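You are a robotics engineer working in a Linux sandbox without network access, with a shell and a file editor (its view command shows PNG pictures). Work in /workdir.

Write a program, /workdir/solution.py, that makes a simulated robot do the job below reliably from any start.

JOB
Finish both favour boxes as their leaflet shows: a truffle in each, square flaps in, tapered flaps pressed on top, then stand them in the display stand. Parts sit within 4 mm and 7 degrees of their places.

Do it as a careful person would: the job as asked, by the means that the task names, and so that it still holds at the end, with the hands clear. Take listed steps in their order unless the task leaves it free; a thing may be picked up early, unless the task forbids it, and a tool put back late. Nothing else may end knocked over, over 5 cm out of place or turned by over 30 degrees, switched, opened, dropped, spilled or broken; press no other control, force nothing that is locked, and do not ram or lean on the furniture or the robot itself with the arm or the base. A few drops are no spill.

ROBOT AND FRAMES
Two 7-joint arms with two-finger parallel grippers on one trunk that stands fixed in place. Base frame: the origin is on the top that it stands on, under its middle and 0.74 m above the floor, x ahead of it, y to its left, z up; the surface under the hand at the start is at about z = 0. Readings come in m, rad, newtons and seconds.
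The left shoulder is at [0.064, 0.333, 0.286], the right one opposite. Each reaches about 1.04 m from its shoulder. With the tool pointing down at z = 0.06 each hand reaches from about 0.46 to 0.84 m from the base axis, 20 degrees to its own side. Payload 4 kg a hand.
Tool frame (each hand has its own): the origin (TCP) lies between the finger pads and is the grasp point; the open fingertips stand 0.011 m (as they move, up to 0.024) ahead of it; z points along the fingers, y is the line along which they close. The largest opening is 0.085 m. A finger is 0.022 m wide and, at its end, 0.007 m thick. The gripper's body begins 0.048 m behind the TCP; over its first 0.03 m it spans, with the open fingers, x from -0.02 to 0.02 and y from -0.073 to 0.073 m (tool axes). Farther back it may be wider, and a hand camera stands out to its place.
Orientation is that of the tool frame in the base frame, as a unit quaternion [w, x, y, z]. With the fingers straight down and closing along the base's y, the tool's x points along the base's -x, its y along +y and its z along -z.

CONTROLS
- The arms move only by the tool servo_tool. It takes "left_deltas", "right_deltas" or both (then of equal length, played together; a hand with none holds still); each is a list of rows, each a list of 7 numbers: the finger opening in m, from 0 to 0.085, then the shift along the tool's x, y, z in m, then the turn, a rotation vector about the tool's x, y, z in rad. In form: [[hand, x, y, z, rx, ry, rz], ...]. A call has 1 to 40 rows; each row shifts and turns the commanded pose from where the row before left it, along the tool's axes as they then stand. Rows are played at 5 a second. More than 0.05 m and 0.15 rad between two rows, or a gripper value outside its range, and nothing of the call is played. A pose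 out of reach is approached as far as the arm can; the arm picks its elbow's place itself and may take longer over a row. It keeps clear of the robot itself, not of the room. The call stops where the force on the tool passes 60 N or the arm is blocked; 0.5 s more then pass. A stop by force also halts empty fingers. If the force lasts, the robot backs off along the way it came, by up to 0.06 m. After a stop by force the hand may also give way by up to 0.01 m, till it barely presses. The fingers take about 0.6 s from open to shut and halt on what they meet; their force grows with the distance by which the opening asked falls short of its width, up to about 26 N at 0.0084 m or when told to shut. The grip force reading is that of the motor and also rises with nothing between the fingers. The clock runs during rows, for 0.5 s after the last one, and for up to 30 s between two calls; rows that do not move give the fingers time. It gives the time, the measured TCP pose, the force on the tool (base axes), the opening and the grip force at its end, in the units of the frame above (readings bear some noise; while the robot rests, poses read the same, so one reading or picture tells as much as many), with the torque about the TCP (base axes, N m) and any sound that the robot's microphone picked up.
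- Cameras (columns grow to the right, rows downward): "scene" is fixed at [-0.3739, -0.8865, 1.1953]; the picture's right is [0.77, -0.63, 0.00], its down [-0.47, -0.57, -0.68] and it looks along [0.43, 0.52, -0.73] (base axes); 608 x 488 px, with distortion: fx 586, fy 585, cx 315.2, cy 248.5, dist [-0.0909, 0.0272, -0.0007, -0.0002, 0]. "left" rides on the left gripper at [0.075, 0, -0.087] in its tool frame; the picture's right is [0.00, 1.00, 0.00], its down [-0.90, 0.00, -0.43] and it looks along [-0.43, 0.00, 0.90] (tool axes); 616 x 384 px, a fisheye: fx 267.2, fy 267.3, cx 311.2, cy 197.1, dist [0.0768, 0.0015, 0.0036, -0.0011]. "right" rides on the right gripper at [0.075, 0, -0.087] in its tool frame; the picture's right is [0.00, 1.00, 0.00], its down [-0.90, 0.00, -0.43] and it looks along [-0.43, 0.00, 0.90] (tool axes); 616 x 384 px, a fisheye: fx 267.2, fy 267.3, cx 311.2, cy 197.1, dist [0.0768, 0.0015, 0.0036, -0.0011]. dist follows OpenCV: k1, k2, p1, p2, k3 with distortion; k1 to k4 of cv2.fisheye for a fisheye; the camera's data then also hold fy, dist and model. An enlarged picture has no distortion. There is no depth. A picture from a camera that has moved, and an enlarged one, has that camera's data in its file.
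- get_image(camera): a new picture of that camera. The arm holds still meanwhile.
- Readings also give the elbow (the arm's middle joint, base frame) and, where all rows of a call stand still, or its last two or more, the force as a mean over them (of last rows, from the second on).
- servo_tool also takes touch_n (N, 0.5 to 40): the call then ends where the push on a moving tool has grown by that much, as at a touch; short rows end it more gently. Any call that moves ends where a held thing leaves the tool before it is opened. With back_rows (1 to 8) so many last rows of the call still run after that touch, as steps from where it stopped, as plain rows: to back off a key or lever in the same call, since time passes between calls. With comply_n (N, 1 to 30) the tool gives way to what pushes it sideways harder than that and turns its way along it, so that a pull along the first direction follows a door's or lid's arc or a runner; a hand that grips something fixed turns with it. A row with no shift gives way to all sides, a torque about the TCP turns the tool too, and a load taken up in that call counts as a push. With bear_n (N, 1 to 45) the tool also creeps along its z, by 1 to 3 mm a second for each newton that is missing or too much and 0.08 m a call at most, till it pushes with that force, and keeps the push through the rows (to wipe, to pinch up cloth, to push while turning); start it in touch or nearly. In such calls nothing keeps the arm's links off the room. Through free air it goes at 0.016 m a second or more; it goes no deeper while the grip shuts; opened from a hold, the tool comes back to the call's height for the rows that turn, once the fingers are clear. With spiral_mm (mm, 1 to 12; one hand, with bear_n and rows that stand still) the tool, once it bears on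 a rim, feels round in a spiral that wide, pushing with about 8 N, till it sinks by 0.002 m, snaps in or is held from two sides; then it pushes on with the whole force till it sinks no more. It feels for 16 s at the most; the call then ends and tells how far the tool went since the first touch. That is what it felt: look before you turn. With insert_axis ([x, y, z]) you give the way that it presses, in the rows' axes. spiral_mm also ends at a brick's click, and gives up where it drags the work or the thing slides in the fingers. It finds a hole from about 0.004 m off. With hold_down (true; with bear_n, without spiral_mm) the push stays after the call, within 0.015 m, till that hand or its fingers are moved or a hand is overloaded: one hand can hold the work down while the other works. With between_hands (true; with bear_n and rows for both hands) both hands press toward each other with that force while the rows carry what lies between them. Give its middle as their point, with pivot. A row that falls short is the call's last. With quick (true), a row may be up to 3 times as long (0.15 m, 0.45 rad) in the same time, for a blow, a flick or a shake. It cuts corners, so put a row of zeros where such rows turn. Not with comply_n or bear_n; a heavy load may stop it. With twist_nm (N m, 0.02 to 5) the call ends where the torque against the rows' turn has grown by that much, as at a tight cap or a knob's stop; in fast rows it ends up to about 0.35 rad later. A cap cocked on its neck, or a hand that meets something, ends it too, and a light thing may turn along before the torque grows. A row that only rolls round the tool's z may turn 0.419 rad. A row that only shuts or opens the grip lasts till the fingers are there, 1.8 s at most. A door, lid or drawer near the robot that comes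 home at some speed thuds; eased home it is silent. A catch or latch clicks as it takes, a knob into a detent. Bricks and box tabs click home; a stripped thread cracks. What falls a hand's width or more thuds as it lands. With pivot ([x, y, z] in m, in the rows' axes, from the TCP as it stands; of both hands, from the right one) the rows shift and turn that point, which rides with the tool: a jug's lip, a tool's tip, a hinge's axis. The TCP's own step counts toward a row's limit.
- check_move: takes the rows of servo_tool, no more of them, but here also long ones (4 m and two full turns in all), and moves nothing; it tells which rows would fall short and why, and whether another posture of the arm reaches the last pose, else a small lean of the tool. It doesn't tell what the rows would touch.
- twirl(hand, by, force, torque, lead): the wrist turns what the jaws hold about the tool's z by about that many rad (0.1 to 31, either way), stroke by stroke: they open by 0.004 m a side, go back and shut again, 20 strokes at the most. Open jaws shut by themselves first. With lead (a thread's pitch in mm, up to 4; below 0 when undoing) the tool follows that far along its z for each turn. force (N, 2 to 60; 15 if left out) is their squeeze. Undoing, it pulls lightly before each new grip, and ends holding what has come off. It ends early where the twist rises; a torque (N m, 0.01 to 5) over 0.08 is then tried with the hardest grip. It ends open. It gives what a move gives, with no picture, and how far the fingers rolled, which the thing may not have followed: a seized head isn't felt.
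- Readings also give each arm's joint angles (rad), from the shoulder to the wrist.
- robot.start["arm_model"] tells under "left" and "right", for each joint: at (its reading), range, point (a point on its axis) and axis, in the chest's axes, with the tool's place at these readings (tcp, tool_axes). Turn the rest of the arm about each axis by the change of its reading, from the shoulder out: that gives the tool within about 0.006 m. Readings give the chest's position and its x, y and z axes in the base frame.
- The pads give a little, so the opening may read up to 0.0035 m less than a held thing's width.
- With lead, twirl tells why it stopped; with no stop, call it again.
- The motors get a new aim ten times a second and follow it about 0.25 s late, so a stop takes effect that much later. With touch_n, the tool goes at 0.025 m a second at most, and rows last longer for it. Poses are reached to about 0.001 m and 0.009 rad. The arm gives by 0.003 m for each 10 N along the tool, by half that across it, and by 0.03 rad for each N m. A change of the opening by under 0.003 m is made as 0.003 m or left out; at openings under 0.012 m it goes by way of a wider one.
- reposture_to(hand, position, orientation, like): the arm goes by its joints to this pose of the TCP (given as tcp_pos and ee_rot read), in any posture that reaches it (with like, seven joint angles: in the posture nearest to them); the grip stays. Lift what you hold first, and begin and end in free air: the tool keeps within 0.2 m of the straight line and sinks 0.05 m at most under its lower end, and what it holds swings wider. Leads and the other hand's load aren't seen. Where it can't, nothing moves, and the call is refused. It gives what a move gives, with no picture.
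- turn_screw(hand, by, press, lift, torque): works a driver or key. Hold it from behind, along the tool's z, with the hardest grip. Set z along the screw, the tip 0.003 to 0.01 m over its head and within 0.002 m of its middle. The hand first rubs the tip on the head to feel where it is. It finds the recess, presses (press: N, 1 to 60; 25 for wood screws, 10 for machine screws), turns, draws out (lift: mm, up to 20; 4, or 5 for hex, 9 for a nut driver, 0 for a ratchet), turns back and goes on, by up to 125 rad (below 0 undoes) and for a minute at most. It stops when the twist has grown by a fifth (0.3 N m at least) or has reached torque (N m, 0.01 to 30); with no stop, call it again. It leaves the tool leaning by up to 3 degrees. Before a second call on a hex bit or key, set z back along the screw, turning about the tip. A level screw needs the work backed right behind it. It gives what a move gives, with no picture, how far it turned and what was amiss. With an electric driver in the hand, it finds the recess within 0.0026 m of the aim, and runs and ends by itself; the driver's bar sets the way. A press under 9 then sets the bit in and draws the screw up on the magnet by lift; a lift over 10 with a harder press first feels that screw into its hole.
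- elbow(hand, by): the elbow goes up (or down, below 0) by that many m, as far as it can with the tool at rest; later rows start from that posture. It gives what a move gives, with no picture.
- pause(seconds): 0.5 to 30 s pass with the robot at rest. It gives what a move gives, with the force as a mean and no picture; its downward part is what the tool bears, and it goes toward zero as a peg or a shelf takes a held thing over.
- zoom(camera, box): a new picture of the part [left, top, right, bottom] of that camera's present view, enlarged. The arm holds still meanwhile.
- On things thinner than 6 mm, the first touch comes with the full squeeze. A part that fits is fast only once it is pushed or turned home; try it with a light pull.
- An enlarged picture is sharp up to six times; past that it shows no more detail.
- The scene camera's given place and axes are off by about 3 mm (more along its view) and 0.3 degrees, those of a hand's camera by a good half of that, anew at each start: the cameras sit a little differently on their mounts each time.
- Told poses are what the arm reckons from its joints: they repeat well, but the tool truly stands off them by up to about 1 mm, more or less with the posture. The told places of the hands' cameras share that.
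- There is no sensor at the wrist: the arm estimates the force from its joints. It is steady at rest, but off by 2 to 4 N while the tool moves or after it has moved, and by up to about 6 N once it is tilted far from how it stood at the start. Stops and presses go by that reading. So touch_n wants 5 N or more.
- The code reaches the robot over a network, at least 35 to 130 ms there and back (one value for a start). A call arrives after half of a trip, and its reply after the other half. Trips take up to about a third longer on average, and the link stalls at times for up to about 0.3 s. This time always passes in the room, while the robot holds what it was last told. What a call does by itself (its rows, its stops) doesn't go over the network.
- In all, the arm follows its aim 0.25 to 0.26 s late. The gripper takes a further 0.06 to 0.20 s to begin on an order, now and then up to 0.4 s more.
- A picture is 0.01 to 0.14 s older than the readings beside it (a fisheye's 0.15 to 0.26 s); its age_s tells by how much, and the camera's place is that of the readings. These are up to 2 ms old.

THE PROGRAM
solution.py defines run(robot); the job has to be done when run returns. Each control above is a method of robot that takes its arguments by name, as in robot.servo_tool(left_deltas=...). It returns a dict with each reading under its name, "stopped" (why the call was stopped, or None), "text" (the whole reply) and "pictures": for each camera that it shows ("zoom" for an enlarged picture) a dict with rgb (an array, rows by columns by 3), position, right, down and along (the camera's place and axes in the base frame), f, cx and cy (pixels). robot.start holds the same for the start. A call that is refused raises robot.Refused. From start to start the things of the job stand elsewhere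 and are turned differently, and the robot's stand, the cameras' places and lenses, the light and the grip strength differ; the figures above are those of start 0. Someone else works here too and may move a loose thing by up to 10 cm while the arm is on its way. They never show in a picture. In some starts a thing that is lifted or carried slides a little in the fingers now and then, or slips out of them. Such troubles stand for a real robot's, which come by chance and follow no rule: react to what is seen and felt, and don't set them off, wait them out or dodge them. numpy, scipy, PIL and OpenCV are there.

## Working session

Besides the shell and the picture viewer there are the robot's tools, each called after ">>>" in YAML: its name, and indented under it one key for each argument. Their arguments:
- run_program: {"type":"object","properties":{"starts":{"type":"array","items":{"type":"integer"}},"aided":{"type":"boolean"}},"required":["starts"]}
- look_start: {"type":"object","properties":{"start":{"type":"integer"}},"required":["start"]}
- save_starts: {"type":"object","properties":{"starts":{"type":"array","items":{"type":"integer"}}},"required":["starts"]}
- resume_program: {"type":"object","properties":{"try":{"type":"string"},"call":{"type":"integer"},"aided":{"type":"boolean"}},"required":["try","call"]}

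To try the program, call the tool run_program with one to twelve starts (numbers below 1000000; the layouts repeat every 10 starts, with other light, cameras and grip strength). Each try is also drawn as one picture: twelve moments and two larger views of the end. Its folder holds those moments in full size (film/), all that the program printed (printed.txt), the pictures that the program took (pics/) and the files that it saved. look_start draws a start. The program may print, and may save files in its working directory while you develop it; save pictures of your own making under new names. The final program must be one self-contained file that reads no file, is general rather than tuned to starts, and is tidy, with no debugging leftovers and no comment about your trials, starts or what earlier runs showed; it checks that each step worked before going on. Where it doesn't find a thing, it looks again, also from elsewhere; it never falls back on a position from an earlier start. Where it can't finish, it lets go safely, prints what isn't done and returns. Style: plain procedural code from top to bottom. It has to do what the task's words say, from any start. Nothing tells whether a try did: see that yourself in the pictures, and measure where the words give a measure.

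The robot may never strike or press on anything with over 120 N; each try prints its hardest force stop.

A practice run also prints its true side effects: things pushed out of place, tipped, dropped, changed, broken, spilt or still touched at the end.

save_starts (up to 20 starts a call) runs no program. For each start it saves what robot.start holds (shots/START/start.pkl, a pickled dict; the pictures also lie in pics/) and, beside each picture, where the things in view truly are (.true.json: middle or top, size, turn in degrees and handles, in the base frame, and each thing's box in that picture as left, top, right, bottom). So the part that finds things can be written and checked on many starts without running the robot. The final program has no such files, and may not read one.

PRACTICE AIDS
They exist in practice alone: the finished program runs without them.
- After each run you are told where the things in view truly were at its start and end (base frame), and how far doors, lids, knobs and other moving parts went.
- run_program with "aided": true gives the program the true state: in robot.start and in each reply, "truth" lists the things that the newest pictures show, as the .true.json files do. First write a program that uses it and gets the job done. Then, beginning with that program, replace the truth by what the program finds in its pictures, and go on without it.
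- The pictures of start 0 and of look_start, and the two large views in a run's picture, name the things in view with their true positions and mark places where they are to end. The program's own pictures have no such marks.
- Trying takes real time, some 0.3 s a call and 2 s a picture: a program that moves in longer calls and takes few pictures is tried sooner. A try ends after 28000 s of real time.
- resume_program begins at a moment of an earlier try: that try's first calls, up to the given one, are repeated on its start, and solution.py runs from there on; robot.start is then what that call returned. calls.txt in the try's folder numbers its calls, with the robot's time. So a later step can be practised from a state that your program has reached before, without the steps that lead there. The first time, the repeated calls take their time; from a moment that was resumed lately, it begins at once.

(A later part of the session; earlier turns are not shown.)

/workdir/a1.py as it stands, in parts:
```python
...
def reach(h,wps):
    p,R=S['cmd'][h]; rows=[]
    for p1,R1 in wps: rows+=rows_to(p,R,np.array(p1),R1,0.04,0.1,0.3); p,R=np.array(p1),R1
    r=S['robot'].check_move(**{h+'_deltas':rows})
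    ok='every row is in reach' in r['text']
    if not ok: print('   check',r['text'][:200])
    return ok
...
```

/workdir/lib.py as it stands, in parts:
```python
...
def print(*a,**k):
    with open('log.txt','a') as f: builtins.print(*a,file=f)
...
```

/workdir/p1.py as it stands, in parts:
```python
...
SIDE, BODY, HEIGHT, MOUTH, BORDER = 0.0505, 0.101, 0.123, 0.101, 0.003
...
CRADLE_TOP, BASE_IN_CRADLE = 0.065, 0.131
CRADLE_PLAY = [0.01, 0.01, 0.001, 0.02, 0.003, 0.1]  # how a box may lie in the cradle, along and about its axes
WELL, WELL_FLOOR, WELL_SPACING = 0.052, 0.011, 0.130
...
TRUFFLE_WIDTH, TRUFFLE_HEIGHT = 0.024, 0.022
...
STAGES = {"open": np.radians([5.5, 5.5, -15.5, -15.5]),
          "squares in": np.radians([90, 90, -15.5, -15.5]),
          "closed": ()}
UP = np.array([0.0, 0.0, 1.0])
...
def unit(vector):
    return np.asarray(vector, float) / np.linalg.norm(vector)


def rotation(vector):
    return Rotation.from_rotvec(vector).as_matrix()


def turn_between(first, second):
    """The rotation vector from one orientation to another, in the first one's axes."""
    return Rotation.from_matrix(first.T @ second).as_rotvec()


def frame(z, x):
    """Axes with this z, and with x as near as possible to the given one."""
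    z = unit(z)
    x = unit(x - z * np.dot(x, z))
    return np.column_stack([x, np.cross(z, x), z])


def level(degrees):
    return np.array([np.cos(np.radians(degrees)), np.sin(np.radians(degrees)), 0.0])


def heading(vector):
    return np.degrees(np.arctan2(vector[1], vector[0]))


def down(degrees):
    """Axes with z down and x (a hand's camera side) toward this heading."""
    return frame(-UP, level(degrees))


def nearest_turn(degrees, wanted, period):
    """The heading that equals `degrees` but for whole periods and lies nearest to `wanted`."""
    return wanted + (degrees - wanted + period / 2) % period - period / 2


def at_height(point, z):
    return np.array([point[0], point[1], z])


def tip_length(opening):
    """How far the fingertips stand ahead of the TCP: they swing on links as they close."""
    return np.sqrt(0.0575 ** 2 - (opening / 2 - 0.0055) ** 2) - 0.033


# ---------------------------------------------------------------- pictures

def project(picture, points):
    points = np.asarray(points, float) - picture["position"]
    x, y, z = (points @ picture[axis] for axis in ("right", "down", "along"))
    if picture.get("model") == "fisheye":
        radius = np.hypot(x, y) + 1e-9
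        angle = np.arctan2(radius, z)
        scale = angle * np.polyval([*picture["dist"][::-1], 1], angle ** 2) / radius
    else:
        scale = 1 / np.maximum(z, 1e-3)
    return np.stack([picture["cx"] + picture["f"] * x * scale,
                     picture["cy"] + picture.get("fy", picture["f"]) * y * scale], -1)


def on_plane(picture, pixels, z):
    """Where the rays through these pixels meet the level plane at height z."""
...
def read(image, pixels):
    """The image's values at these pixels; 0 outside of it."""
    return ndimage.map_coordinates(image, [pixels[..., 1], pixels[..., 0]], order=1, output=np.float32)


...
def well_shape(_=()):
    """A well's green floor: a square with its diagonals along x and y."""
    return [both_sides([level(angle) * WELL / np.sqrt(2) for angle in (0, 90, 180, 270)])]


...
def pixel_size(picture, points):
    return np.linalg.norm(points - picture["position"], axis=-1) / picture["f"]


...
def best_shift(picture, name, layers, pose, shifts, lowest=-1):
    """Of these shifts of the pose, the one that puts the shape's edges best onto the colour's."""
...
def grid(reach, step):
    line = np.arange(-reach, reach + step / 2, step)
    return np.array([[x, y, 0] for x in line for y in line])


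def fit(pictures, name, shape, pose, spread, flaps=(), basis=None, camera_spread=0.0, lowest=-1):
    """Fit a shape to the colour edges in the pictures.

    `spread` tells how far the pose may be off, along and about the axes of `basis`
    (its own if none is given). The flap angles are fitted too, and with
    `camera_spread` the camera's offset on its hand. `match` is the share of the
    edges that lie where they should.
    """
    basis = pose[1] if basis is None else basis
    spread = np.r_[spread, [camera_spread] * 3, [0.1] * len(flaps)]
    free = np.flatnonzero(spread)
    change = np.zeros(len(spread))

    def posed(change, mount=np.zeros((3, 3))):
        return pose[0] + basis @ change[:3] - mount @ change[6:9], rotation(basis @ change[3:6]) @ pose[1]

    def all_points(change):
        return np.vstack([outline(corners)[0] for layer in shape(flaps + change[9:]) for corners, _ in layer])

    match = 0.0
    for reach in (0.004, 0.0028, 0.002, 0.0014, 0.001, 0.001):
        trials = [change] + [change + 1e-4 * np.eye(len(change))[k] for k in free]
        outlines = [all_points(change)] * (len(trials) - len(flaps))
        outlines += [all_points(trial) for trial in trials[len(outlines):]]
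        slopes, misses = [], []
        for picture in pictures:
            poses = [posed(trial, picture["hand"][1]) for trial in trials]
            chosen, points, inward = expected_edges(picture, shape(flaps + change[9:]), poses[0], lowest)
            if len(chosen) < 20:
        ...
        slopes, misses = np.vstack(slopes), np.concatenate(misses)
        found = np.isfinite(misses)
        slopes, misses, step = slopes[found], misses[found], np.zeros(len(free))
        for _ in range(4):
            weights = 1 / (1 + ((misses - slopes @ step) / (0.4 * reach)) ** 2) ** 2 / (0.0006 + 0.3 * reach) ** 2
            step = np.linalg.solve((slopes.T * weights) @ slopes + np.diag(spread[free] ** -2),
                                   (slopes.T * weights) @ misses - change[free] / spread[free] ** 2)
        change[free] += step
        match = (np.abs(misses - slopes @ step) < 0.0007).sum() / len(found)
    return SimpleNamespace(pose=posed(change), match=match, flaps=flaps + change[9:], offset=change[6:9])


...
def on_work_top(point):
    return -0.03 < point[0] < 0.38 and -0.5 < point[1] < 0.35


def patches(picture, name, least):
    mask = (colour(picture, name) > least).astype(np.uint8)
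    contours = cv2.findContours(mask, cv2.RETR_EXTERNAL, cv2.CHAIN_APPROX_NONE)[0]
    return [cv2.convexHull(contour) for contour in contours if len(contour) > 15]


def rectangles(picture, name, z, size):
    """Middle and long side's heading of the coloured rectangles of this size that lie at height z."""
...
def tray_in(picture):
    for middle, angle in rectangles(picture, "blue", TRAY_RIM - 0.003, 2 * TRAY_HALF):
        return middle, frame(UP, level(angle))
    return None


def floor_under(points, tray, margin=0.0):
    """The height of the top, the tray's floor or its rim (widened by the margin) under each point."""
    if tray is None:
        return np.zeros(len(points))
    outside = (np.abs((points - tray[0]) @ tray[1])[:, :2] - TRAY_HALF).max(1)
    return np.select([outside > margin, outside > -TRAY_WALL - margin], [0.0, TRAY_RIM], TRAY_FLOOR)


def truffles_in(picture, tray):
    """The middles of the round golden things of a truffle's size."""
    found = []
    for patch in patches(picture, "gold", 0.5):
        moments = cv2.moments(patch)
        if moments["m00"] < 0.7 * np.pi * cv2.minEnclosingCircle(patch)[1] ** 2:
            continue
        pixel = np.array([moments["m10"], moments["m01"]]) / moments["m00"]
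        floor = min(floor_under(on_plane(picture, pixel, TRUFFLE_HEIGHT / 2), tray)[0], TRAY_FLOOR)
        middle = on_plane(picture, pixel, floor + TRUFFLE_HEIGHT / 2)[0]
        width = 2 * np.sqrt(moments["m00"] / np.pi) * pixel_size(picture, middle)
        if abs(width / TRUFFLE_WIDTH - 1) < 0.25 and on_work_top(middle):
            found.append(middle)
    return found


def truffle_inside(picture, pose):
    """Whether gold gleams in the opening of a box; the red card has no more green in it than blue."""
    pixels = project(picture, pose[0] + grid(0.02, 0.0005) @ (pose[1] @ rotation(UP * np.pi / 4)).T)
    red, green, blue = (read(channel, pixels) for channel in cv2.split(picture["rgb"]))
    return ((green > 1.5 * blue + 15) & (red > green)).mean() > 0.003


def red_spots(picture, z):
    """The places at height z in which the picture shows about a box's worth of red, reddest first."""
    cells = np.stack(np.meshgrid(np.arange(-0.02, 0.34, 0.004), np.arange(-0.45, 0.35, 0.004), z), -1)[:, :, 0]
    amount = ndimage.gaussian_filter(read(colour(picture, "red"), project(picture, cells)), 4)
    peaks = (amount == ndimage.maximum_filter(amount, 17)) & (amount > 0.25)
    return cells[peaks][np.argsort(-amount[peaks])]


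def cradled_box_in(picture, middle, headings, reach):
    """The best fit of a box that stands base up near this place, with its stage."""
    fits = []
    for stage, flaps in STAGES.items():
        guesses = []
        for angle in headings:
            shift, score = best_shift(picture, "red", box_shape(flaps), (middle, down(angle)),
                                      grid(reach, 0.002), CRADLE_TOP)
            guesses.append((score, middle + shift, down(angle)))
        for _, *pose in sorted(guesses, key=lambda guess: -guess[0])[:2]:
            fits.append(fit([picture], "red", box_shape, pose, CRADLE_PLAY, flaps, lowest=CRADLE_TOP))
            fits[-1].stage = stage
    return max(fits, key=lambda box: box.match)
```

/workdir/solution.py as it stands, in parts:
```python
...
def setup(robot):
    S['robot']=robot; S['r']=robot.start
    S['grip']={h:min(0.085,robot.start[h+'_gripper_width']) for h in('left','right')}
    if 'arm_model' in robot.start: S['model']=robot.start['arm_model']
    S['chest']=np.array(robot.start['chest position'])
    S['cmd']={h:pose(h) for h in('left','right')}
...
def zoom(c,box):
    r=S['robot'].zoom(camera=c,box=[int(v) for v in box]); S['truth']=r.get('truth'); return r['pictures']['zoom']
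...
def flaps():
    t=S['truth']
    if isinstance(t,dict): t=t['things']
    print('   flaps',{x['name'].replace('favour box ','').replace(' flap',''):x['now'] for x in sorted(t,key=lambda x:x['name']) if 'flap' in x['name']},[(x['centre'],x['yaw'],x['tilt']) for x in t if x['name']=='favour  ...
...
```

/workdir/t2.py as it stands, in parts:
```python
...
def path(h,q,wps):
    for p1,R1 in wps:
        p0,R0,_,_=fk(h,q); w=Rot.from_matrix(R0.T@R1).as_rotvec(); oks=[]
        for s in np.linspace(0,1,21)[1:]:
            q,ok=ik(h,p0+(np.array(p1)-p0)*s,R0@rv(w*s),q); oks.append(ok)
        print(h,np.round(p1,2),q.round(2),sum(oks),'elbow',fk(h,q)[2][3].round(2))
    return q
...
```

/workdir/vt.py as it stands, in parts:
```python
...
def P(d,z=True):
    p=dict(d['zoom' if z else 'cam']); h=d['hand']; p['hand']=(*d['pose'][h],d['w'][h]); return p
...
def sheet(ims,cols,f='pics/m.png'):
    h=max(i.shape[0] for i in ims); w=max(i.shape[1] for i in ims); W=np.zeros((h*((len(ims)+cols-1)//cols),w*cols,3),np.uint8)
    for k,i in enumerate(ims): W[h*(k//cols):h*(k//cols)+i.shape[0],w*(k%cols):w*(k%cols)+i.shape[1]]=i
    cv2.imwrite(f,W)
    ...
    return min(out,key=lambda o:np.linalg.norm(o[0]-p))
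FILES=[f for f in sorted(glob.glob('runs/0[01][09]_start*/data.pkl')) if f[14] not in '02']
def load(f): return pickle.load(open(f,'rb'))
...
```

```bash
cd /workdir && cat > t5.py <<'E'
from vt import *
ims=[]
for f in sorted(glob.glob('runs/0[01][09]_start*/data.pkl')):
  D=load(f)
  for d in D[:3]:
    if d['tag'] in('over','truffle'):
        p=P(d,'zoom' in d); o=[]
        for patch in patches(p,'gold',0.5):
            m=cv2.moments(patch); px=np.array([m['m10'],m['m01']])/max(m['m00'],1); mid=on_plane(p,px,0.015)[0]
            if on_work_top(mid): o.append((round(m['m00']/(np.pi*cv2.minEnclosingCircle(patch)[1]**2),2),round(float(2000*np.sqrt(m['m00']/np.pi)*pixel_size(p,mid)),1)))
        print(f[5:15],d['tag'],o)
        if d['tag']=='truffle':
            im=np.ascontiguousarray(p['rgb'][:,:,::-1]); cv2.polylines(im,patches(p,'gold',0.5),True,(255,0,255),2); ims.append(cv2.resize(im,(300,300)))
sheet(ims,5)
E
python3 t5.py
```

```text
009_start3 over [(0.83, 16.2), (0.82, 16.8)]
009_start3 truffle [(0.93, 21.3)]
010_start0 over [(0.83, 18.4), (0.84, 18.0)]
010_start0 truffle [(0.93, 22.8)]
010_start1 over [(0.41, 9.4), (0.75, 14.9)]
010_start1 truffle [(0.96, 22.1)]
010_start2 over [(0.81, 16.6), (0.85, 17.0)]
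010_start2 truffle [(0.97, 21.8)]
010_start4 over [(0.74, 14.6), (0.75, 15.0)]
010_start4 truffle [(0.94, 21.6)]
010_start5 over [(0.77, 15.7), (0.77, 16.6)]
010_start5 truffle [(0.95, 21.9)]
010_start6 over [(0.83, 16.8), (0.82, 17.1)]
010_start6 truffle [(0.96, 21.6), (0.43, 3.7)]
010_start7 over [(0.71, 14.2), (0.48, 11.0)]
010_start7 truffle [(0.96, 21.4)]
010_start8 over [(0.64, 15.0), (0.81, 18.5)]
010_start8 truffle [(0.95, 22.4)]
010_start9 over [(0.52, 12.4), (0.63, 14.3)]
010_start9 truffle [(0.95, 22.7)]
```

View /workdir/pics/m.png

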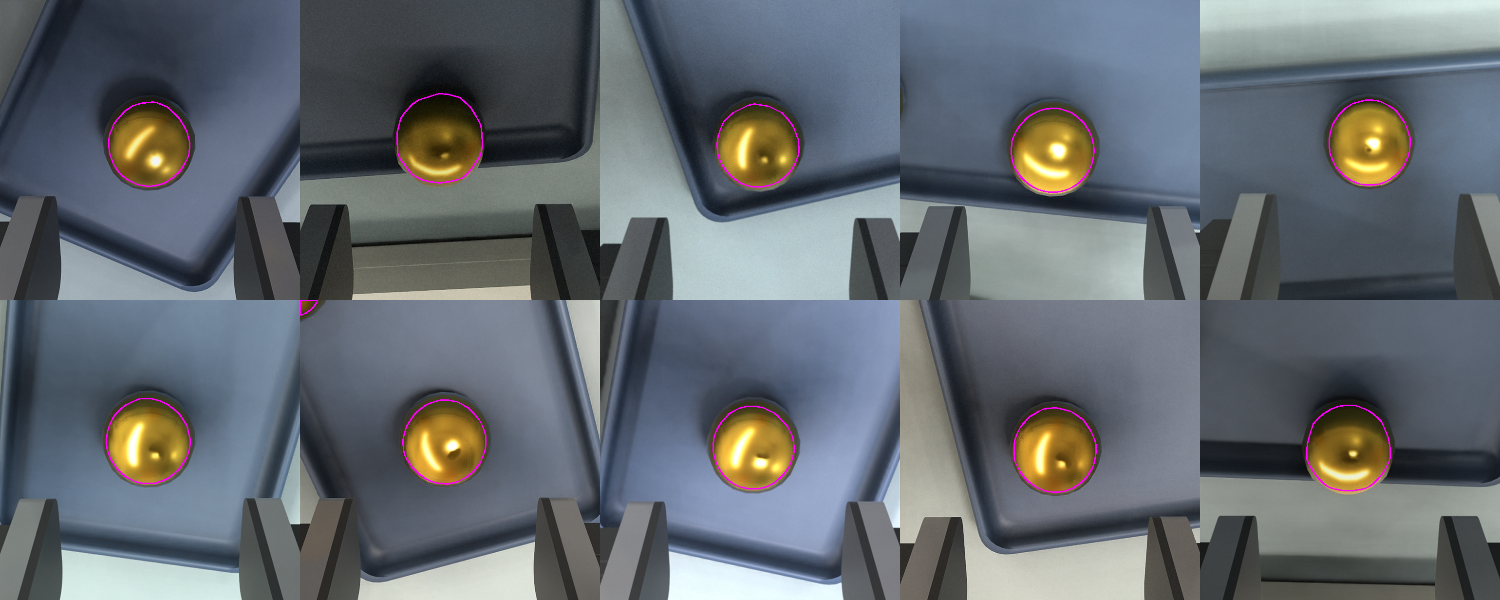

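```bash
cd /workdir && python3 - <<'E'
s=open('p1.py').read()
s=s.replace("if abs(width / TRUFFLE_WIDTH - 1) < 0.25 and","if 0.55 < width / TRUFFLE_WIDTH < 1.25 and").replace('moments["m00"] < 0.7 *','moments["m00"] < 0.6 *')
s=s.replace("    match = 0.0\n    for reach","    matching, count = 0, 1\n    for reach")
s=s.replace('''        match = (np.abs(misses - slopes @ step) < 0.0007).sum() / len(found)
    return SimpleNamespace(pose=posed(change), match=match, flaps=flaps + change[9:], offset=change[6:9])''','''        matching, count = (np.abs(misses - slopes @ step) < 0.0007).sum(), len(found)
    return SimpleNamespace(pose=posed(change), flaps=flaps + change[9:], offset=change[6:9],
                           match=matching / count, support=2 * matching - count)''')
s=s.replace('''`match` is the share of the
    edges that lie where they should.''','''`match` is the share of the
    edge points that lie where they should, `support` their lead over the others.''')
s=s.replace("return max(fits, key=lambda box: box.match)","return max(fits, key=lambda box: box.support)")
open('p1.py','w').write(s)
E
cat > p2.py <<'E'


# ---------------------------------------------------------------- the robot

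class Trouble(Exception):
    """A step did not go as it should."""


def connect(robot):
    """What the program keeps track of: the last reply, and for each hand its aim and camera."""
    bot = SimpleNamespace(robot=robot, reply=robot.start, clicks=0,
                          aim={}, opening={}, camera={}, camera_offset={}, shoulder={})
    for hand in ("left", "right"):
        position, axes = bot.aim[hand] = measured(bot, hand)
        picture = robot.start["pictures"][hand]
        bot.opening[hand] = min(width(bot, hand), WIDE_OPEN)
        bot.camera[hand] = {**picture, "position": (picture["position"] - position) @ axes,
                            **{axis: picture[axis] @ axes for axis in ("right", "down", "along")}}
        bot.camera_offset[hand] = np.zeros(3)
        bot.shoulder[hand] = np.add(robot.start["chest position"], robot.start["arm_model"][hand]["point"][0])
    return bot


def measured(bot, hand):
    w, x, y, z = bot.reply[f"{hand}_ee_rot"]
    return np.array(bot.reply[f"{hand}_tcp_pos"]), Rotation.from_quat([x, y, z, w]).as_matrix()


def width(bot, hand):
    return bot.reply[f"{hand}_gripper_width"]


def rows_through(start, poses, opening, step=0.04, turn=0.12):
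    rows = []
    for (position, axes), (end, end_axes) in zip([start, *poses], poses):
        twist = turn_between(axes, end_axes)
        count = int(max(np.linalg.norm(end - position) / step, np.linalg.norm(twist) / turn)) + 1
        rows += [np.r_[opening, (end - position) @ axes @ rotation(twist * k / count) / count, twist / count].tolist()
                 for k in range(count)]
    return rows


def in_reach(bot, hand, *poses):
    rows = rows_through(bot.aim[hand], poses, bot.opening[hand], 0.1, 0.3)
    return "every row is in reach" in bot.robot.check_move(**{f"{hand}_deltas": rows})["text"]


def move(bot, hand, *poses, opening=None, step=0.04, touch=None):
    """Go in straight lines through the poses. With `touch`, tell whether that push ended the move."""
    opening = bot.opening[hand] = bot.opening[hand] if opening is None else opening
    rows = rows_through(bot.aim[hand], poses, opening, step) + [[opening] + [0.0] * 6] * 2
    options = {"touch_n": touch} if touch else {}
    for first in range(0, len(rows), 40):
        bot.reply = bot.robot.servo_tool(**{f"{hand}_deltas": rows[first:first + 40]}, **options)
        bot.clicks += bot.reply["text"].count("click")
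        stopped = bot.reply["stopped"]
        if stopped or "out of reach" in bot.reply["text"]:
            bot.aim[hand] = measured(bot, hand)
            if touch and "touch" in (stopped or ""):
                return True
            raise Trouble(f"the {hand} hand stopped short ({stopped or 'out of reach'})")
    bot.aim[hand] = poses[-1] if poses else bot.aim[hand]
    return False


def grip(bot, hand, opening):
    move(bot, hand, bot.aim[hand], opening=opening)
    return width(bot, hand)


def advanced(pose, distance):
    """The pose, shifted along its own z."""
    return pose[0] + pose[1][:, 2] * distance, pose[1]


def raised(pose, z):
    """The pose, lifted to at least this height."""
    return at_height(pose[0], max(z, pose[0][2])), pose[1]


def look(bot, hand, point=None, radius=0.05):
    """A picture from a hand's camera: whole, or enlarged round a point."""
    position, axes = measured(bot, hand)
    camera = bot.camera[hand]
    if point is None:
        picture = bot.robot.get_image(camera=hand)["pictures"][hand]
    else:
        point = (point - position) @ axes
        size = np.array(camera["rgb"].shape[1::-1])
        half = np.clip(radius / pixel_size(camera, point), 32, 150)
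        middle = np.clip(project(camera, point), half, size - half)
        box = np.r_[middle - half, middle + half].astype(int).tolist()
        picture = bot.robot.zoom(camera=hand, box=box)["pictures"]["zoom"]
    return {**picture, "position": picture["position"] + axes @ bot.camera_offset[hand],
            "hand": (position, axes, width(bot, hand))}


def unfold(bot, hand):
    """Rise and draw back from the start, then take the arm's working posture at its rest."""
    position, axes = bot.aim[hand]
    move(bot, hand, (at_height(position - [0.04, 0, 0], max(position[2], 0.38)), axes))
    position, axes = REST[hand]
    x, y, z, w = Rotation.from_matrix(axes).as_quat().tolist()
    bot.reply = bot.robot.reposture_to(hand=hand, position=position.tolist(), orientation=[w, x, y, z],
                                       like=POSTURE[hand])
    bot.aim[hand] = measured(bot, hand)


def rest(bot, hand):
    if np.linalg.norm(bot.aim[hand][0] - REST[hand][0]) > 0.01:
        move(bot, hand, raised(bot.aim[hand], CLEAR), *WAY_IN[hand][::-1], REST[hand])


def go(bot, hand, pose, opening=None):
    """Travel to a pose above everything on the top, from wherever the hand is."""
    at_rest = np.linalg.norm(bot.aim[hand][0] - REST[hand][0]) < 0.01
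    route = WAY_IN[hand] if at_rest else [raised(bot.aim[hand], CLEAR)]
    if np.linalg.norm(turn_between(route[-1][1], pose[1])) > 2:
        route = route + [((route[-1][0] + raised(pose, CLEAR)[0]) / 2, WAY_IN[hand][-1][1])]
    move(bot, hand, *route, raised(pose, CLEAR), pose, opening=opening)


def with_retries(step, bot, *arguments, tries=4):
    for _ in range(tries - 1):
        try:
            return step(bot, *arguments)
        except Trouble as trouble:
            print(f"Trying again: {trouble}.")
    return step(bot, *arguments)


# ---------------------------------------------------------------- finding the boxes

def search_cradle(bot, hand, count):
    """Look from one viewpoint after another till this many boxes are seen base up; farthest left first."""
    for viewpoint in CRADLE_VIEWS[hand]:
        go(bot, hand, viewpoint)
        boxes = []
        for spot in red_spots(look(bot, hand), BASE_IN_CRADLE + 0.01)[:count + 2]:
            picture = look(bot, hand, at_height(spot, 0.115), 0.08)
            box = cradled_box_in(picture, at_height(spot, BASE_IN_CRADLE), range(-180, 0, 10), 0.02)
            if box.match > 0.55 and all(np.linalg.norm(box.pose[0] - other.pose[0]) > SIDE for other in boxes):
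                boxes.append(box)
            if len(boxes) == count:
                return sorted(boxes, key=lambda box: -box.pose[0][1])
    raise Trouble("the boxes are not to be seen in their cradle")


def mouth_heading(box):
    return nearest_turn(heading(box.pose[1][:, 0]), -90, 180)


def inspect(bot, hand, boxes, index, viewpoint, opening=None):
    """Bring a box's record up to date from close by; `viewpoint` gives the hand's pose for a box."""
    for _ in range(3):
        box = boxes[index]
        pose = viewpoint(box)
        go(bot, hand, pose, opening)
        picture = look(bot, hand, box.pose[0], 0.05)
        seen = cradled_box_in(picture, at_height(box.pose[0], BASE_IN_CRADLE), [mouth_heading(box)], 0.016)
        if seen.match < 0.6:
            boxes[:] = search_cradle(bot, hand, len(boxes))
            continue
        seen.picture = picture
        boxes[index] = seen
        if np.linalg.norm(seen.pose[0] - box.pose[0]) < 0.012:
            return seen
    raise Trouble("a box is not where it was seen")


def calibrate(bot, hand, boxes, index, viewpoints):
    """Find how the camera truly sits on the hand, from views of one box with the hand turned differently."""
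    views = [inspect(bot, hand, boxes, index, viewpoint, WIDE_OPEN) for viewpoint in viewpoints]
    both = fit([view.picture for view in views], "red", box_shape, views[-1].pose, CRADLE_PLAY,
               STAGES[views[-1].stage], camera_spread=0.003, lowest=CRADLE_TOP)
    if both.match > 0.6 and np.abs(both.offset).max() < 0.006:
        bot.camera_offset[hand] = bot.camera_offset[hand] + both.offset


# ---------------------------------------------------------------- truffles

def camera_over(box):
    """The left hand's pose that puts its camera straight over a box."""
    return at_height(box.pose[0] + [0.075, 0, 0], CLEAR), down(-170)


def fingers_over(box):
    """The left hand's pose over a box, its fingers toward the tapered flaps."""
    return at_height(box.pose[0] + [0.01, -0.02, 0], CLEAR), down(mouth_heading(box) + 45)


def search_truffles(bot):
    for viewpoint in TRUFFLE_VIEWS:
        go(bot, "left", viewpoint, TRUFFLE_OPEN)
        picture = look(bot, "left")
        tray = tray_in(picture)
        truffles = truffles_in(picture, tray)
        if truffles:
            return truffles, tray
    raise Trouble("no truffle is to be seen")


def room_for_hand(bot, pose, boxes):
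    """The least gap between the hand, as a string of balls, and the top, boxes, cradle and right arm."""
    balls, radii = pose[0] + HAND_BALLS[:, :3] @ pose[1].T, HAND_BALLS[:, 3]
    posts = [(bot.shoulder["right"], 0.05, 0.2), (bot.shoulder["right"], 0.075, 1.0)]
    for box in boxes:
        posts += [(box.pose[0], 0.05, 0.16), (box.pose[0], 0.085, CRADLE_TOP)]
    gaps = [balls[:, 2] - radii]
    for middle, radius, top in posts:
        across = np.linalg.norm(balls[:, :2] - middle[:2], axis=1) - radius
        gap = np.hypot(np.maximum(across, 0), np.maximum(balls[:, 2] - top, 0)) - radii
        gaps.append(gap[balls[:, 2] > 0.2] if top == 1.0 else gap)
    return np.concatenate(gaps).min()


def truffle_grasps(bot, truffle, others, tray, boxes):
    """Poses for pinching a truffle, best first, each with how far the fingertips pass its middle."""
    swept = np.array([[x, side * (TRUFFLE_OPEN / 2 + y), z] for x in np.linspace(-0.011, 0.011, 5)
                      for side in (-1, 1) for y in (-0.006, -0.001, 0.004, 0.008) for z in (0, -0.006, -0.012)])
    grasps = []
    for angle in range(-180, 31, 15):
        for lean in (0, -15, 15, -25, 25, 35, 45):
            axes = down(angle) @ rotation([0, np.radians(lean), 0])
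            for aside in (0, 0.004 * np.sign(lean)) if lean else (0,):
                for depth in np.arange(0.008, -0.003, -0.001):
                    tip = truffle + axes @ [aside, 0, depth]
                    points = tip + swept @ axes.T
                    if (points[:, 2] - floor_under(points, tray, 0.003)).min() > 0.0009:
                        break
                else:
                    continue
                pose = advanced((tip, axes), -tip_length(TRUFFLE_WIDTH))
                room = room_for_hand(bot, pose, boxes)
                if room > 0.003 and all(np.linalg.norm((points - other)[:, :2], axis=1).min() > 0.016
                                        for other in others):
                    rating = (1000 * min(depth, 0.007) - 200 * abs(aside) - abs(lean) / 12
                              - abs(angle + 90) / 100 + 300 * min(room - 0.025, 0))
                    grasps.append((rating, pose, depth))
    return [grasp[1:] for grasp in sorted(grasps, key=lambda grasp: -grasp[0])]


def pinch_truffle(bot, boxes):
    """Close the left fingers on a truffle; gives the depth of the grip, the truffle's place and the others'."""
    truffles, tray = search_truffles(bot)
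    truffle, *others = sorted(truffles, key=lambda place: -place[1])
    for pose, depth in truffle_grasps(bot, truffle, others, tray, boxes):
        if in_reach(bot, "left", advanced(pose, -0.1), pose):
            break
    else:
        raise Trouble("the truffle is out of reach")
    move(bot, "left", advanced(pose, -0.1))
    for back in (0.06, 0.024):
        move(bot, "left", advanced(pose, -back), step=0.02, touch=8)
        shifts = [seen - truffle for seen in truffles_in(look(bot, "left", truffle, 0.035), tray)]
        shift = min(shifts, key=np.linalg.norm, default=None)
        if shift is None or np.linalg.norm(shift) > 0.007:
            move(bot, "left", advanced(pose, -0.1))
            raise Trouble("the truffle is no longer in its place")
    pose = pose[0] + at_height(shift, 0), pose[1]
    if move(bot, "left", advanced(pose, -0.02), pose, step=0.005, touch=6):
        depth -= (pose[0] - bot.aim["left"][0]) @ pose[1][:, 2] + 0.001
        move(bot, "left", advanced(bot.aim["left"], -0.001))
    if depth < -0.004 or grip(bot, "left", TRUFFLE_SHUT) < TRUFFLE_SHUT + 0.0015:
        move(bot, "left", advanced(bot.aim["left"], -0.1), opening=TRUFFLE_OPEN, step=0.02)
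        raise Trouble("the fingers missed the truffle")
    return depth, truffle, others, tray


def pick_truffle(bot, boxes):
    """Lift a truffle. One that the tray's rim keeps the fingers from is first drawn away from the rim."""
    depth, truffle, others, tray = pinch_truffle(bot, boxes)
    if depth < 0.004 and tray is not None and floor_under(truffle[None], tray)[0] > 0:
        places = [at_height(tray[0] + tray[1][:, 0] * along, truffle[2]) for along in (-0.03, 0, 0.03)]
        free = [place for place in places if all(np.linalg.norm(place - other) > 0.045 for other in others)]
        place = min(free or places, key=lambda place: np.linalg.norm(place - truffle - [0, 0.03, 0]))
        position, axes = bot.aim["left"]
        move(bot, "left", (position + 0.001 * UP, axes), (position + place - truffle + 0.001 * UP, axes), step=0.008)
        grip(bot, "left", TRUFFLE_OPEN)
        move(bot, "left", advanced(bot.aim["left"], -0.1), step=0.02)
        pinch_truffle(bot, boxes)
    move(bot, "left", advanced(bot.aim["left"], -0.1), step=0.02)


def release_truffle(bot, box):
    """Lower the truffle between the flaps and let it go; close to its shoulder the hand has to lean."""
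    away = unit(at_height(box.pose[0] - bot.shoulder["left"], 0))
    for lean in (0, 10, 20):
        axes = rotation(np.cross(UP, away) * np.radians(lean)) @ down(mouth_heading(box) + 45)
        low = advanced((box.pose[0] + 0.02 * UP, axes), -0.016)
        high = low[0] + 0.04 * UP, axes
        if in_reach(bot, "left", high, (low[0] - 0.01 * away - 0.005 * UP, axes)):
            break
    move(bot, "left", high)
    move(bot, "left", low, step=0.01)
    grip(bot, "left", TRUFFLE_LOOSE)
    move(bot, "left", high, step=0.02)


def holds_truffle(bot):
    return bot.opening["left"] == TRUFFLE_SHUT and width(bot, "left") > TRUFFLE_SHUT + 0.0015


def fill(bot, boxes, index):
    if not holds_truffle(bot):
        box = inspect(bot, "left", boxes, index, camera_over, TRUFFLE_OPEN)
        if truffle_inside(box.picture, box.pose):
            return
        pick_truffle(bot, boxes)
    box = inspect(bot, "left", boxes, index, fingers_over)
    if not holds_truffle(bot):
        raise Trouble("the truffle slipped from the fingers")
    release_truffle(bot, box)
    box = inspect(bot, "left", boxes, index, camera_over, TRUFFLE_OPEN)
    if not truffle_inside(box.picture, box.pose):
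        raise Trouble("the truffle is not in the box")


# ---------------------------------------------------------------- flaps

def fingertips_at(box, turn, opening, height):
    """The right hand's pose with its fingertips at this height over a box's base."""
    position = at_height(box.pose[0], BASE_IN_CRADLE + height + tip_length(opening))
    return position, down(mouth_heading(box) + turn)


def across_squares(box):
    return fingertips_at(box, ACROSS_SQUARES, WIDE_OPEN, 0.06)


def across_tapers(box):
    return fingertips_at(box, ACROSS_TAPERS, WIDE_OPEN, 0.06)


def fold(bot, box, turn, openings, height, press):
    """Straddle two flaps, fold them in by closing the fingers just over the base, and press them down."""
    move(bot, "right", fingertips_at(box, turn, openings[0], 0.04), opening=openings[0])
    if move(bot, "right", fingertips_at(box, turn, openings[0], height), step=0.005, touch=8):
        move(bot, "right", fingertips_at(box, turn, openings[0], 0.04))
        raise Trouble("the fingers met a flap on their way down")
    for opening in openings[1:]:
        move(bot, "right", fingertips_at(box, turn, opening, height), opening=opening)
    move(bot, "right", fingertips_at(box, turn, openings[-1], -press), step=0.002)
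    move(bot, "right", fingertips_at(box, turn, openings[-1], 0.04), step=0.01)


def fold_squares(bot, boxes, index):
    for press in (0.002, 0.003):
        clicks = bot.clicks
        box = inspect(bot, "right", boxes, index, across_squares, WIDE_OPEN)
        fold(bot, box, ACROSS_SQUARES, (0.064, 0.055, 0.045, 0.036), 0.0045, press)
        box = inspect(bot, "right", boxes, index, across_tapers, WIDE_OPEN)
        flat = box.stage == "squares in" and np.degrees(box.flaps[:2]).min() > 80
        if flat and bot.clicks - clicks >= 2:
            return
    if not flat:
        raise Trouble("the square flaps do not stay in")


def fold_tapers(bot, boxes, index):
    for press in (0.002, 0.003):
        clicks = bot.clicks
        box = inspect(bot, "right", boxes, index, across_tapers, WIDE_OPEN)
        fold(bot, box, ACROSS_TAPERS, (0.08, 0.067, 0.053, 0.04, 0.016), 0.006, press)
        box = inspect(bot, "right", boxes, index, across_tapers, WIDE_OPEN)
        if box.stage == "closed" and bot.clicks - clicks >= 2:
            return
    if box.stage != "closed":
        raise Trouble("the tapered flaps do not stay down")


# ---------------------------------------------------------------- turning a box over

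def ridden(pose, local):
    """Where a pose that is given in another one's frame lies."""
    return pose[0] + pose[1] @ local[0], pose[1] @ local[1]


def inverse(pose):
    return -pose[0] @ pose[1], pose[1].T


def held_box(bot, hand, hold, radius):
    """Fit the box in a hand; `hold` is its last known pose in the tool's frame. Gives that pose anew."""
    tool = measured(bot, hand)
    guess = ridden(tool, hold)
    picture = look(bot, hand, advanced(guess, 0.02 if hand == "right" else 0.04)[0], radius)
    fits = [fit([picture], "red", box_shape, (guess[0] + tool[1] @ [x, 0, z], guess[1]), JAW_PLAY, basis=tool[1])
            for x, z in ((0, 0), (0, 0.006), (0, 0.012), (0.006, 0), (-0.006, 0))]
    best = max(fits, key=lambda box: box.support)
    if best.match < 0.5:
        raise Trouble(f"the box is not in the {hand} hand as it should be")
    return ridden(inverse(tool), best.pose)


def lift_box(bot, boxes):
    """Take the nearest box out of the cradle by the sides of its base."""
    box = inspect(bot, "right", boxes, -1, across_tapers, WIDE_OPEN)
    pose = at_height(box.pose[0], BASE_IN_CRADLE - 0.003), down(mouth_heading(box) + ACROSS_TAPERS)
    if move(bot, "right", pose, opening=0.07, step=0.015, touch=8):
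        raise Trouble("the fingers met the box on their way down")
    if not SIDE - 0.002 < grip(bot, "right", SIDE - 0.0025) < SIDE + 0.007:
        grip(bot, "right", 0.07)
        raise Trouble("the fingers missed the box")
    move(bot, "right", raised(pose, 0.16), step=0.01)
    move(bot, "right", raised(pose, 0.28))
    return held_box(bot, "right", BASE_HOLD, 0.05)


def pass_box(bot, hold):
    """Hold the box out mouth first with the right hand, and take it by its band with the left."""
    move(bot, "right", (np.array([0.27, -0.05, 0.38]), down(-45)), ridden(OFFERED, inverse(BASE_HOLD)))
    move(bot, "left", advanced(ridden(OFFERED, inverse(BAND_HOLD)), -0.06), opening=0.04)
    box = ridden(measured(bot, "right"), held_box(bot, "right", hold, 0.05))
    seen = fit([look(bot, "left", advanced(box, 0.08)[0], 0.08)], "red", box_shape, box,
               [0.002, 0.003, 0.001, 0.02, 0.01, 0.02])
    pose = ridden(seen.pose if seen.match > 0.5 else box, inverse(BAND_HOLD))
    move(bot, "left", advanced(pose, -0.03), opening=0.03)
    move(bot, "left", pose, step=0.015)
    if not 0.0006 < grip(bot, "left", 0.0) < 0.006:
        move(bot, "left", advanced(pose, -0.06), opening=0.03)
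        raise Trouble("the left fingers missed the box's band")
    grip(bot, "right", 0.08)
    move(bot, "right", advanced(bot.aim["right"], -0.06))
    move(bot, "right", WAY_IN["right"][0], REST["right"])


# ---------------------------------------------------------------- the stand

def search_wells(bot, count):
    """The stand's empty wells, farthest first, as poses with x along the stand."""
    for viewpoint in STAND_VIEWS:
        move(bot, "left", viewpoint)
        wells = sorted(rectangles(look(bot, "left"), "green", WELL_FLOOR, [WELL, WELL]), key=lambda well: well[0][1])
        if len(wells) == count:
            along = heading(wells[0][0] - wells[1][0]) if count == 2 else -90
            return [(middle, frame(UP, level(nearest_turn(angle + 45, along, 90)))) for middle, angle in wells]
    raise Trouble("the stand's wells are not to be seen")


def well_in(picture, well):
    shift, _ = best_shift(picture, "green", well_shape(), well, grid(0.02, 0.002))
    return fit([picture], "green", well_shape, (well[0] + shift, well[1]), [0.005, 0.005, 0, 0, 0, 0.1])


def seat_box(bot, count):
    """Lower the held box into the farthest of the empty wells, and let it go there."""
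    well, hold = search_wells(bot, count)[0], BAND_HOLD
    for back, height in ((0.04, 0.06), (0.025, 0.025)):
        hover = well[0] + well[1] @ [-back, 0, height], well[1]
        move(bot, "left", ridden(hover, inverse(hold)))
        hold = held_box(bot, "left", hold, 0.07)
        seen = well_in(look(bot, "left", well[0], 0.06), well)
        if seen.match < 0.3:
            move(bot, "left", raised(bot.aim["left"], 0.22))
            raise Trouble("the well is no longer in its place")
        well = seen.pose
    seated = ridden(well, inverse(hold))
    move(bot, "left", (seated[0] + 0.02 * UP, seated[1]), step=0.015)
    move(bot, "left", (seated[0] - 0.003 * UP, seated[1]), step=0.004, touch=5)
    if bot.aim["left"][0][2] > seated[0][2] + 0.005:
        move(bot, "left", raised(bot.aim["left"], 0.22), step=0.015)
        raise Trouble("the box did not sink into the well")
    grip(bot, "left", 0.03)
    move(bot, "left", raised(bot.aim["left"], 0.2), step=0.015)
    return well


def check_seated(bot, well):
    seen = fit([look(bot, "left", well[0] + 0.04 * UP, 0.07)], "red", box_shape, well,
               [0.004, 0.004, 0.002, 0.05, 0.05, 0.1])
    offset = np.linalg.norm(seen.pose[0] - well[0])
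    turn = np.degrees(np.linalg.norm(turn_between(well[1], seen.pose[1])))
    if seen.match < 0.5 or offset > 0.004 or turn > 5:
        raise Trouble("a box does not stand true in its well")


# ---------------------------------------------------------------- the job

def run(robot):
    bot = connect(robot)
    unfold(bot, "right")
    unfold(bot, "left")
    boxes = search_cradle(bot, "left", 2)
    calibrate(bot, "left", boxes, 1, (fingers_over, camera_over))
    for index in (0, 1):
        with_retries(fill, bot, boxes, index, tries=6)
    rest(bot, "left")
    calibrate(bot, "right", boxes, 1, (across_tapers, across_squares))
    for index in (1, 0):
        with_retries(fold_squares, bot, boxes, index)
    for index in (0, 1):
        with_retries(fold_tapers, bot, boxes, index)
    while boxes:
        hold = with_retries(lift_box, bot, boxes)
        pass_box(bot, hold)
        well = with_retries(seat_box, bot, len(boxes))
        check_seated(bot, well)
        boxes.pop()
        rest(bot, "left")
    print("Both boxes are filled, closed and standing in the stand.")
E
cat > p0.py <<'E'


# ---------------------------------------------------------------- poses

WIDE_OPEN, TRUFFLE_OPEN, TRUFFLE_LOOSE, TRUFFLE_SHUT = 0.085, 0.036, 0.031, 0.020
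CLEAR = 0.205  # at this height a hand passes over the open boxes
ACROSS_SQUARES, ACROSS_TAPERS = 135, 45  # the hand's heading from a box's mouth
HAND_BALLS = np.array([[0, 0.045, -0.06, 0.022], [0, -0.045, -0.06, 0.022], [0, 0, -0.11, 0.042],
                       [0, 0, -0.17, 0.046], [0, 0, -0.24, 0.046], [0, 0, -0.31, 0.05],
                       [0.075, 0, -0.095, 0.026], [0.058, 0.025, -0.15, 0.025], [0.058, -0.025, -0.15, 0.025]])


def pointing_down(x, y, z, degrees, lean=0):
    return np.array([x, y, z]), down(degrees) @ rotation([0, np.radians(lean), 0])


REST = {"left": pointing_down(0.32, 0.42, 0.38, -90), "right": pointing_down(0.22, -0.65, 0.35, -90)}
POSTURE = {"left": [-0.1, -0.16, 0.15, 1.77, 0, 1.53, 1.8], "right": [-0.8, 0.1, 0.3, 1.6, 0, 1.4, -0.4]}
WAY_IN = {"left": [pointing_down(0.30, 0.15, 0.38, -90), pointing_down(0.25, 0.05, 0.30, -90)],
          "right": [pointing_down(0.30, -0.40, 0.38, -60), pointing_down(0.22, -0.05, 0.30, -20)]}
CRADLE_VIEWS = {"left": [pointing_down(0.24, 0.11, 0.30, -170), pointing_down(0.22, -0.03, 0.36, 0),
                         pointing_down(0.20, 0.10, 0.30, -90)],
                "right": [pointing_down(0.16, 0.10, 0.30, 0), pointing_down(0.18, 0.0, 0.30, 45),
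                          pointing_down(0.20, 0.15, 0.28, -45)]}
TRUFFLE_VIEWS = [pointing_down(0.13, -0.13, 0.22, -90), pointing_down(0.22, -0.15, 0.26, -170),
                 pointing_down(0.22, -0.03, 0.36, 0), pointing_down(0.24, 0.11, 0.30, -170)]
STAND_VIEWS = [pointing_down(0.23, -0.02, 0.33, -90, 20), pointing_down(0.23, -0.12, 0.30, -90, 25),
               pointing_down(0.23, 0.06, 0.33, -90, 20)]

# A box's pose in the tool's frame when it is held by its base, and by the band at its mouth.
BASE_HOLD = np.array([0, 0, -0.003]), rotation(UP * np.pi / 4)
BAND_AXES = rotation([0, np.radians(-20), 0]) @ frame(-UP, level(0))
BAND_HOLD = np.array([0, 0, 0.009]) - BAND_AXES[:, 2] * HEIGHT, BAND_AXES
JAW_PLAY = [0.005, 0.001, 0.005, 0.01, 0.1, 0.01]  # how a held box may shift, along and about the tool's axes
OFFERED = np.array([0.32, -0.03, 0.46]), frame(np.array([0, 1, 0.18]), UP)
E
cat > dev.py <<'E'


# ---- dev hooks
import builtins, pickle, traceback
np.set_printoptions(precision=1, suppress=True, linewidth=250)
DATA=[]; K={}; LOG=open('log.txt','a')
def log(*a): builtins.print(*a,file=LOG,flush=True)
def print(*a): builtins.print(*a); log('PRINT',*a)
def upd(r):
    groups={}
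    for x in r.get('truth') or []: groups.setdefault(x['name'],[]).append(x)
    for n,g in groups.items():
        if 'shirt' in n: continue
        old=K.setdefault(n,[]); want=2 if n in('favour box','wrapped truffle') else 1; used=set()
        for x in sorted(g,key=lambda x:min([np.linalg.norm(np.subtract(x['centre'],o['centre'])) for o in old] or [0])):
            d=[np.linalg.norm(np.subtract(x['centre'],o['centre'])) if i not in used else 9 for i,o in enumerate(old)]
            if len(old)<want and (not d or min(d)>0.02): old.append(x); used.add(len(old)-1); continue
            i=int(np.argmin(d)); used.add(i)
            if d[i]>0.006 and 'flap' not in n and x['centre'][2]<(0.02 if 'truffle' in n else 0.09): log('   MOVED',n,old[i]['centre'],old[i]['yaw'],'->',x['centre'],x['yaw'],x['tilt'])
            old[i]=x
def truebox(near):
    out=[]
    for which in('first','second'):
        try:
            g=lambda n:np.array(K[f'{which} favour box {n} flap'][0]['pivot']); ax=lambda n:np.array(K[f'{which} favour box {n} flap'][0]['axis'])
            c=(g('front square')+g('back square')+g('front tapered')+g('back tapered'))/4
            z=unit(np.cross(ax('front square')-ax('back square'),ax('front tapered')-ax('back tapered'))); ce=min([np.array(x['centre']) for x in K['favour box']],key=lambda p:np.linalg.norm(p-c))
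            if z@(ce-c)<0: z=-z
            out.append((c,frame(z,rotation(z*np.pi/4)@unit(g('front square')-g('back square'))),[K[f'{which} favour box {a} {b} flap'][0]['now'] for b in('square','tapered') for a in('front','back')]))
        except KeyError: pass
    return min(out,key=lambda o:np.linalg.norm(o[0]-near)) if out else None
def boxerr(pose):
    tr=truebox(pose[0])
    if tr is None: return ''
    return f"err base {(pose[0]-tr[0])*1000} mouth {(pose[0]+pose[1][:,2]*HEIGHT-tr[0]-tr[1][:,2]*HEIGHT)*1000} roll {np.degrees(pose[1][:,0]@tr[1][:,1]):.1f} {tr[2]}"
class Spy:
    def __init__(s,robot): s.r=robot; s.start=robot.start; s.Refused=robot.Refused; s.n=0; upd(robot.start)
    def __getattr__(s,name):
        def f(**k):
            s.n+=1
            try: r=getattr(s.r,name)(**k)
            except s.Refused as e: log(s.n,name,'REFUSED',e); raise
            upd(r)
            if name in('servo_tool','reposture_to'):
                h=k.get('hand') or ('left' if 'left_deltas' in k else 'right')
                ex=[l for l in r['text'].split('\n') if not l.startswith(('t:','left_','right_','chest','right joints','left joints'))]
                log(f"{s.n} t{r['t']:.0f} {h[0]}",np.array(r[h+'_tcp_pos'])*1000,'F',np.array(r[h+'_ft_force']),f"w{r[h+'_gripper_width']*1000:.1f} g{r[h+'_grasp_force']:.0f}",np.array(r[h+'_joint angles']),*ex,*(['STOP',r['stopped']] if r['stopped'] else []))
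            if name=='check_move' and 'every row is in reach' not in r['text']: log(s.n,'check',r['text'][:90].replace('\n',' '))
            return r
        return f
def wrap(name,after):
    f=globals()[name]
    def g(*a,**k):
        r=f(*a,**k)
        try: after(r,*a,**k)
        except Exception: log(traceback.format_exc())
        return r
    globals()[name]=g
def rec(r,bot,hand,*a):
    import inspect as I
    DATA.append(dict(tag=I.stack()[2].function,n=bot.robot.n,hand=hand,pic={k:(cv2.imencode('.png',v)[1] if k=='rgb' else v) for k,v in r.items()},K={k:list(v) for k,v in K.items()}))
wrap('look',rec)
wrap('cradled_box_in',lambda r,*a:log('   box',len(DATA)-1,r.stage,f'{r.match:.2f}',r.support,r.pose[0]*1000,np.degrees(r.flaps),boxerr(r.pose)))
wrap('calibrate',lambda r,bot,hand,*a:log('   calib',hand,bot.camera_offset[hand]*1000))
wrap('truffles_in',lambda r,*a:log('   truffles',len(DATA)-1,[(t*1000).round().tolist() for t in r],'true',[x['centre'] for x in K.get('wrapped truffle',[])]))
wrap('pinch_truffle',lambda r,*a:log('   pinch depth',round(r[0]*1000,1)))
wrap('held_box',lambda r,bot,hand,*a:log('   held',len(DATA)-1,hand,r[0]*1000,np.degrees(turn_between((BASE_HOLD if hand=='right' else BAND_HOLD)[1],r[1])),'match',f'{max(FITS[-5:],key=lambda b:b.support).match:.2f}',boxerr(ridden(measured(bot,hand),r))))
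FITS=[]
def fitlog(r,*a,**k):
    import inspect as I
    FITS.append(r); c=I.stack()[2].function
    if c in('pass_box','check_seated','calibrate','well_in'): log('   fit',len(DATA)-1,c,f'{r.match:.2f}',r.pose[0]*1000,f'{heading(r.pose[1][:,0]):.1f}',boxerr(r.pose) if c!='well_in' else [(x['centre'],x['yaw']) for x in K.get('display stand',[])])
wrap('fit',fitlog)
_run=run
def run(robot):
    try: _run(Spy(robot))
    except Exception: log(traceback.format_exc()); builtins.print(traceback.format_exc()[-300:])
    finally: pickle.dump(DATA,open('data.pkl','wb'))
E
cat > mk2.sh <<'E'
#!/bin/bash
# ./mk2.sh dev -> with logging hooks ; ./mk2.sh -> final
python3 - "$1" <<'P'
import sys
a=open('p1.py').read(); s=a+open('p0.py').read()+open('p2.py').read()
open('prog.py','w').write(s)
open('solution.py','w').write(s+(open('dev.py').read() if sys.argv[1]=='dev' else ''))
P
E
chmod +x mk2.sh; ./mk2.sh dev; python3 - <<'E'
import sys; sys.path.insert(0,'/workdir')
from prog import *
np.set_printoptions(precision=3,suppress=True)
print(ridden(OFFERED,inverse(BASE_HOLD))); print(ridden(OFFERED,inverse(BAND_HOLD)))
print(ridden((np.array([.2,-.3,.011]),frame(UP,level(-90))),inverse(BAND_HOLD)), pointing_down(0,0,0,-90,20)[1])
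print(rotation([np.pi/2,0,0])@down(-45))
print(ridden((np.zeros(3),down(-45)),BASE_HOLD)[1],down(-90))
E
```

```text
(array([ 0.32 , -0.027,  0.461]), array([[-0.707,  0.707,  0.   ],
       [-0.125, -0.125,  0.984],
       [ 0.696,  0.696,  0.177]]))
(array([0.32, 0.1 , 0.48]), array([[ 0.   , -1.   ,  0.   ],
       [ 0.17 ,  0.   , -0.985],
       [ 0.985,  0.   ,  0.17 ]]))
(array([ 0.2  , -0.297,  0.142]), array([[ 0.   , -1.   ,  0.   ],
       [-0.94 , -0.   , -0.342],
       [ 0.342,  0.   , -0.94 ]])) [[ 0.    -1.     0.   ]
 [-0.94  -0.    -0.342]
 [ 0.342  0.    -0.94 ]]
[[ 0.707 -0.707  0.   ]
 [-0.    -0.     1.   ]
 [-0.707 -0.707 -0.   ]]
[[ 0. -1.  0.]
 [-1.  0.  0.]
 [ 0.  0. -1.]] [[ 0. -1. -0.]
 [-1. -0. -0.]
 [ 0.  0. -1.]]
```

```bash
cd /workdir && sed -i 's/rotation(UP \* np.pi \/ 4)$/rotation(UP * np.radians(225))/' p0.py && grep -n BASE_HOLD p0.py && ./mk2.sh dev
```

```text
31:BASE_HOLD = np.array([0, 0, -0.003]), rotation(UP * np.radians(225))
```

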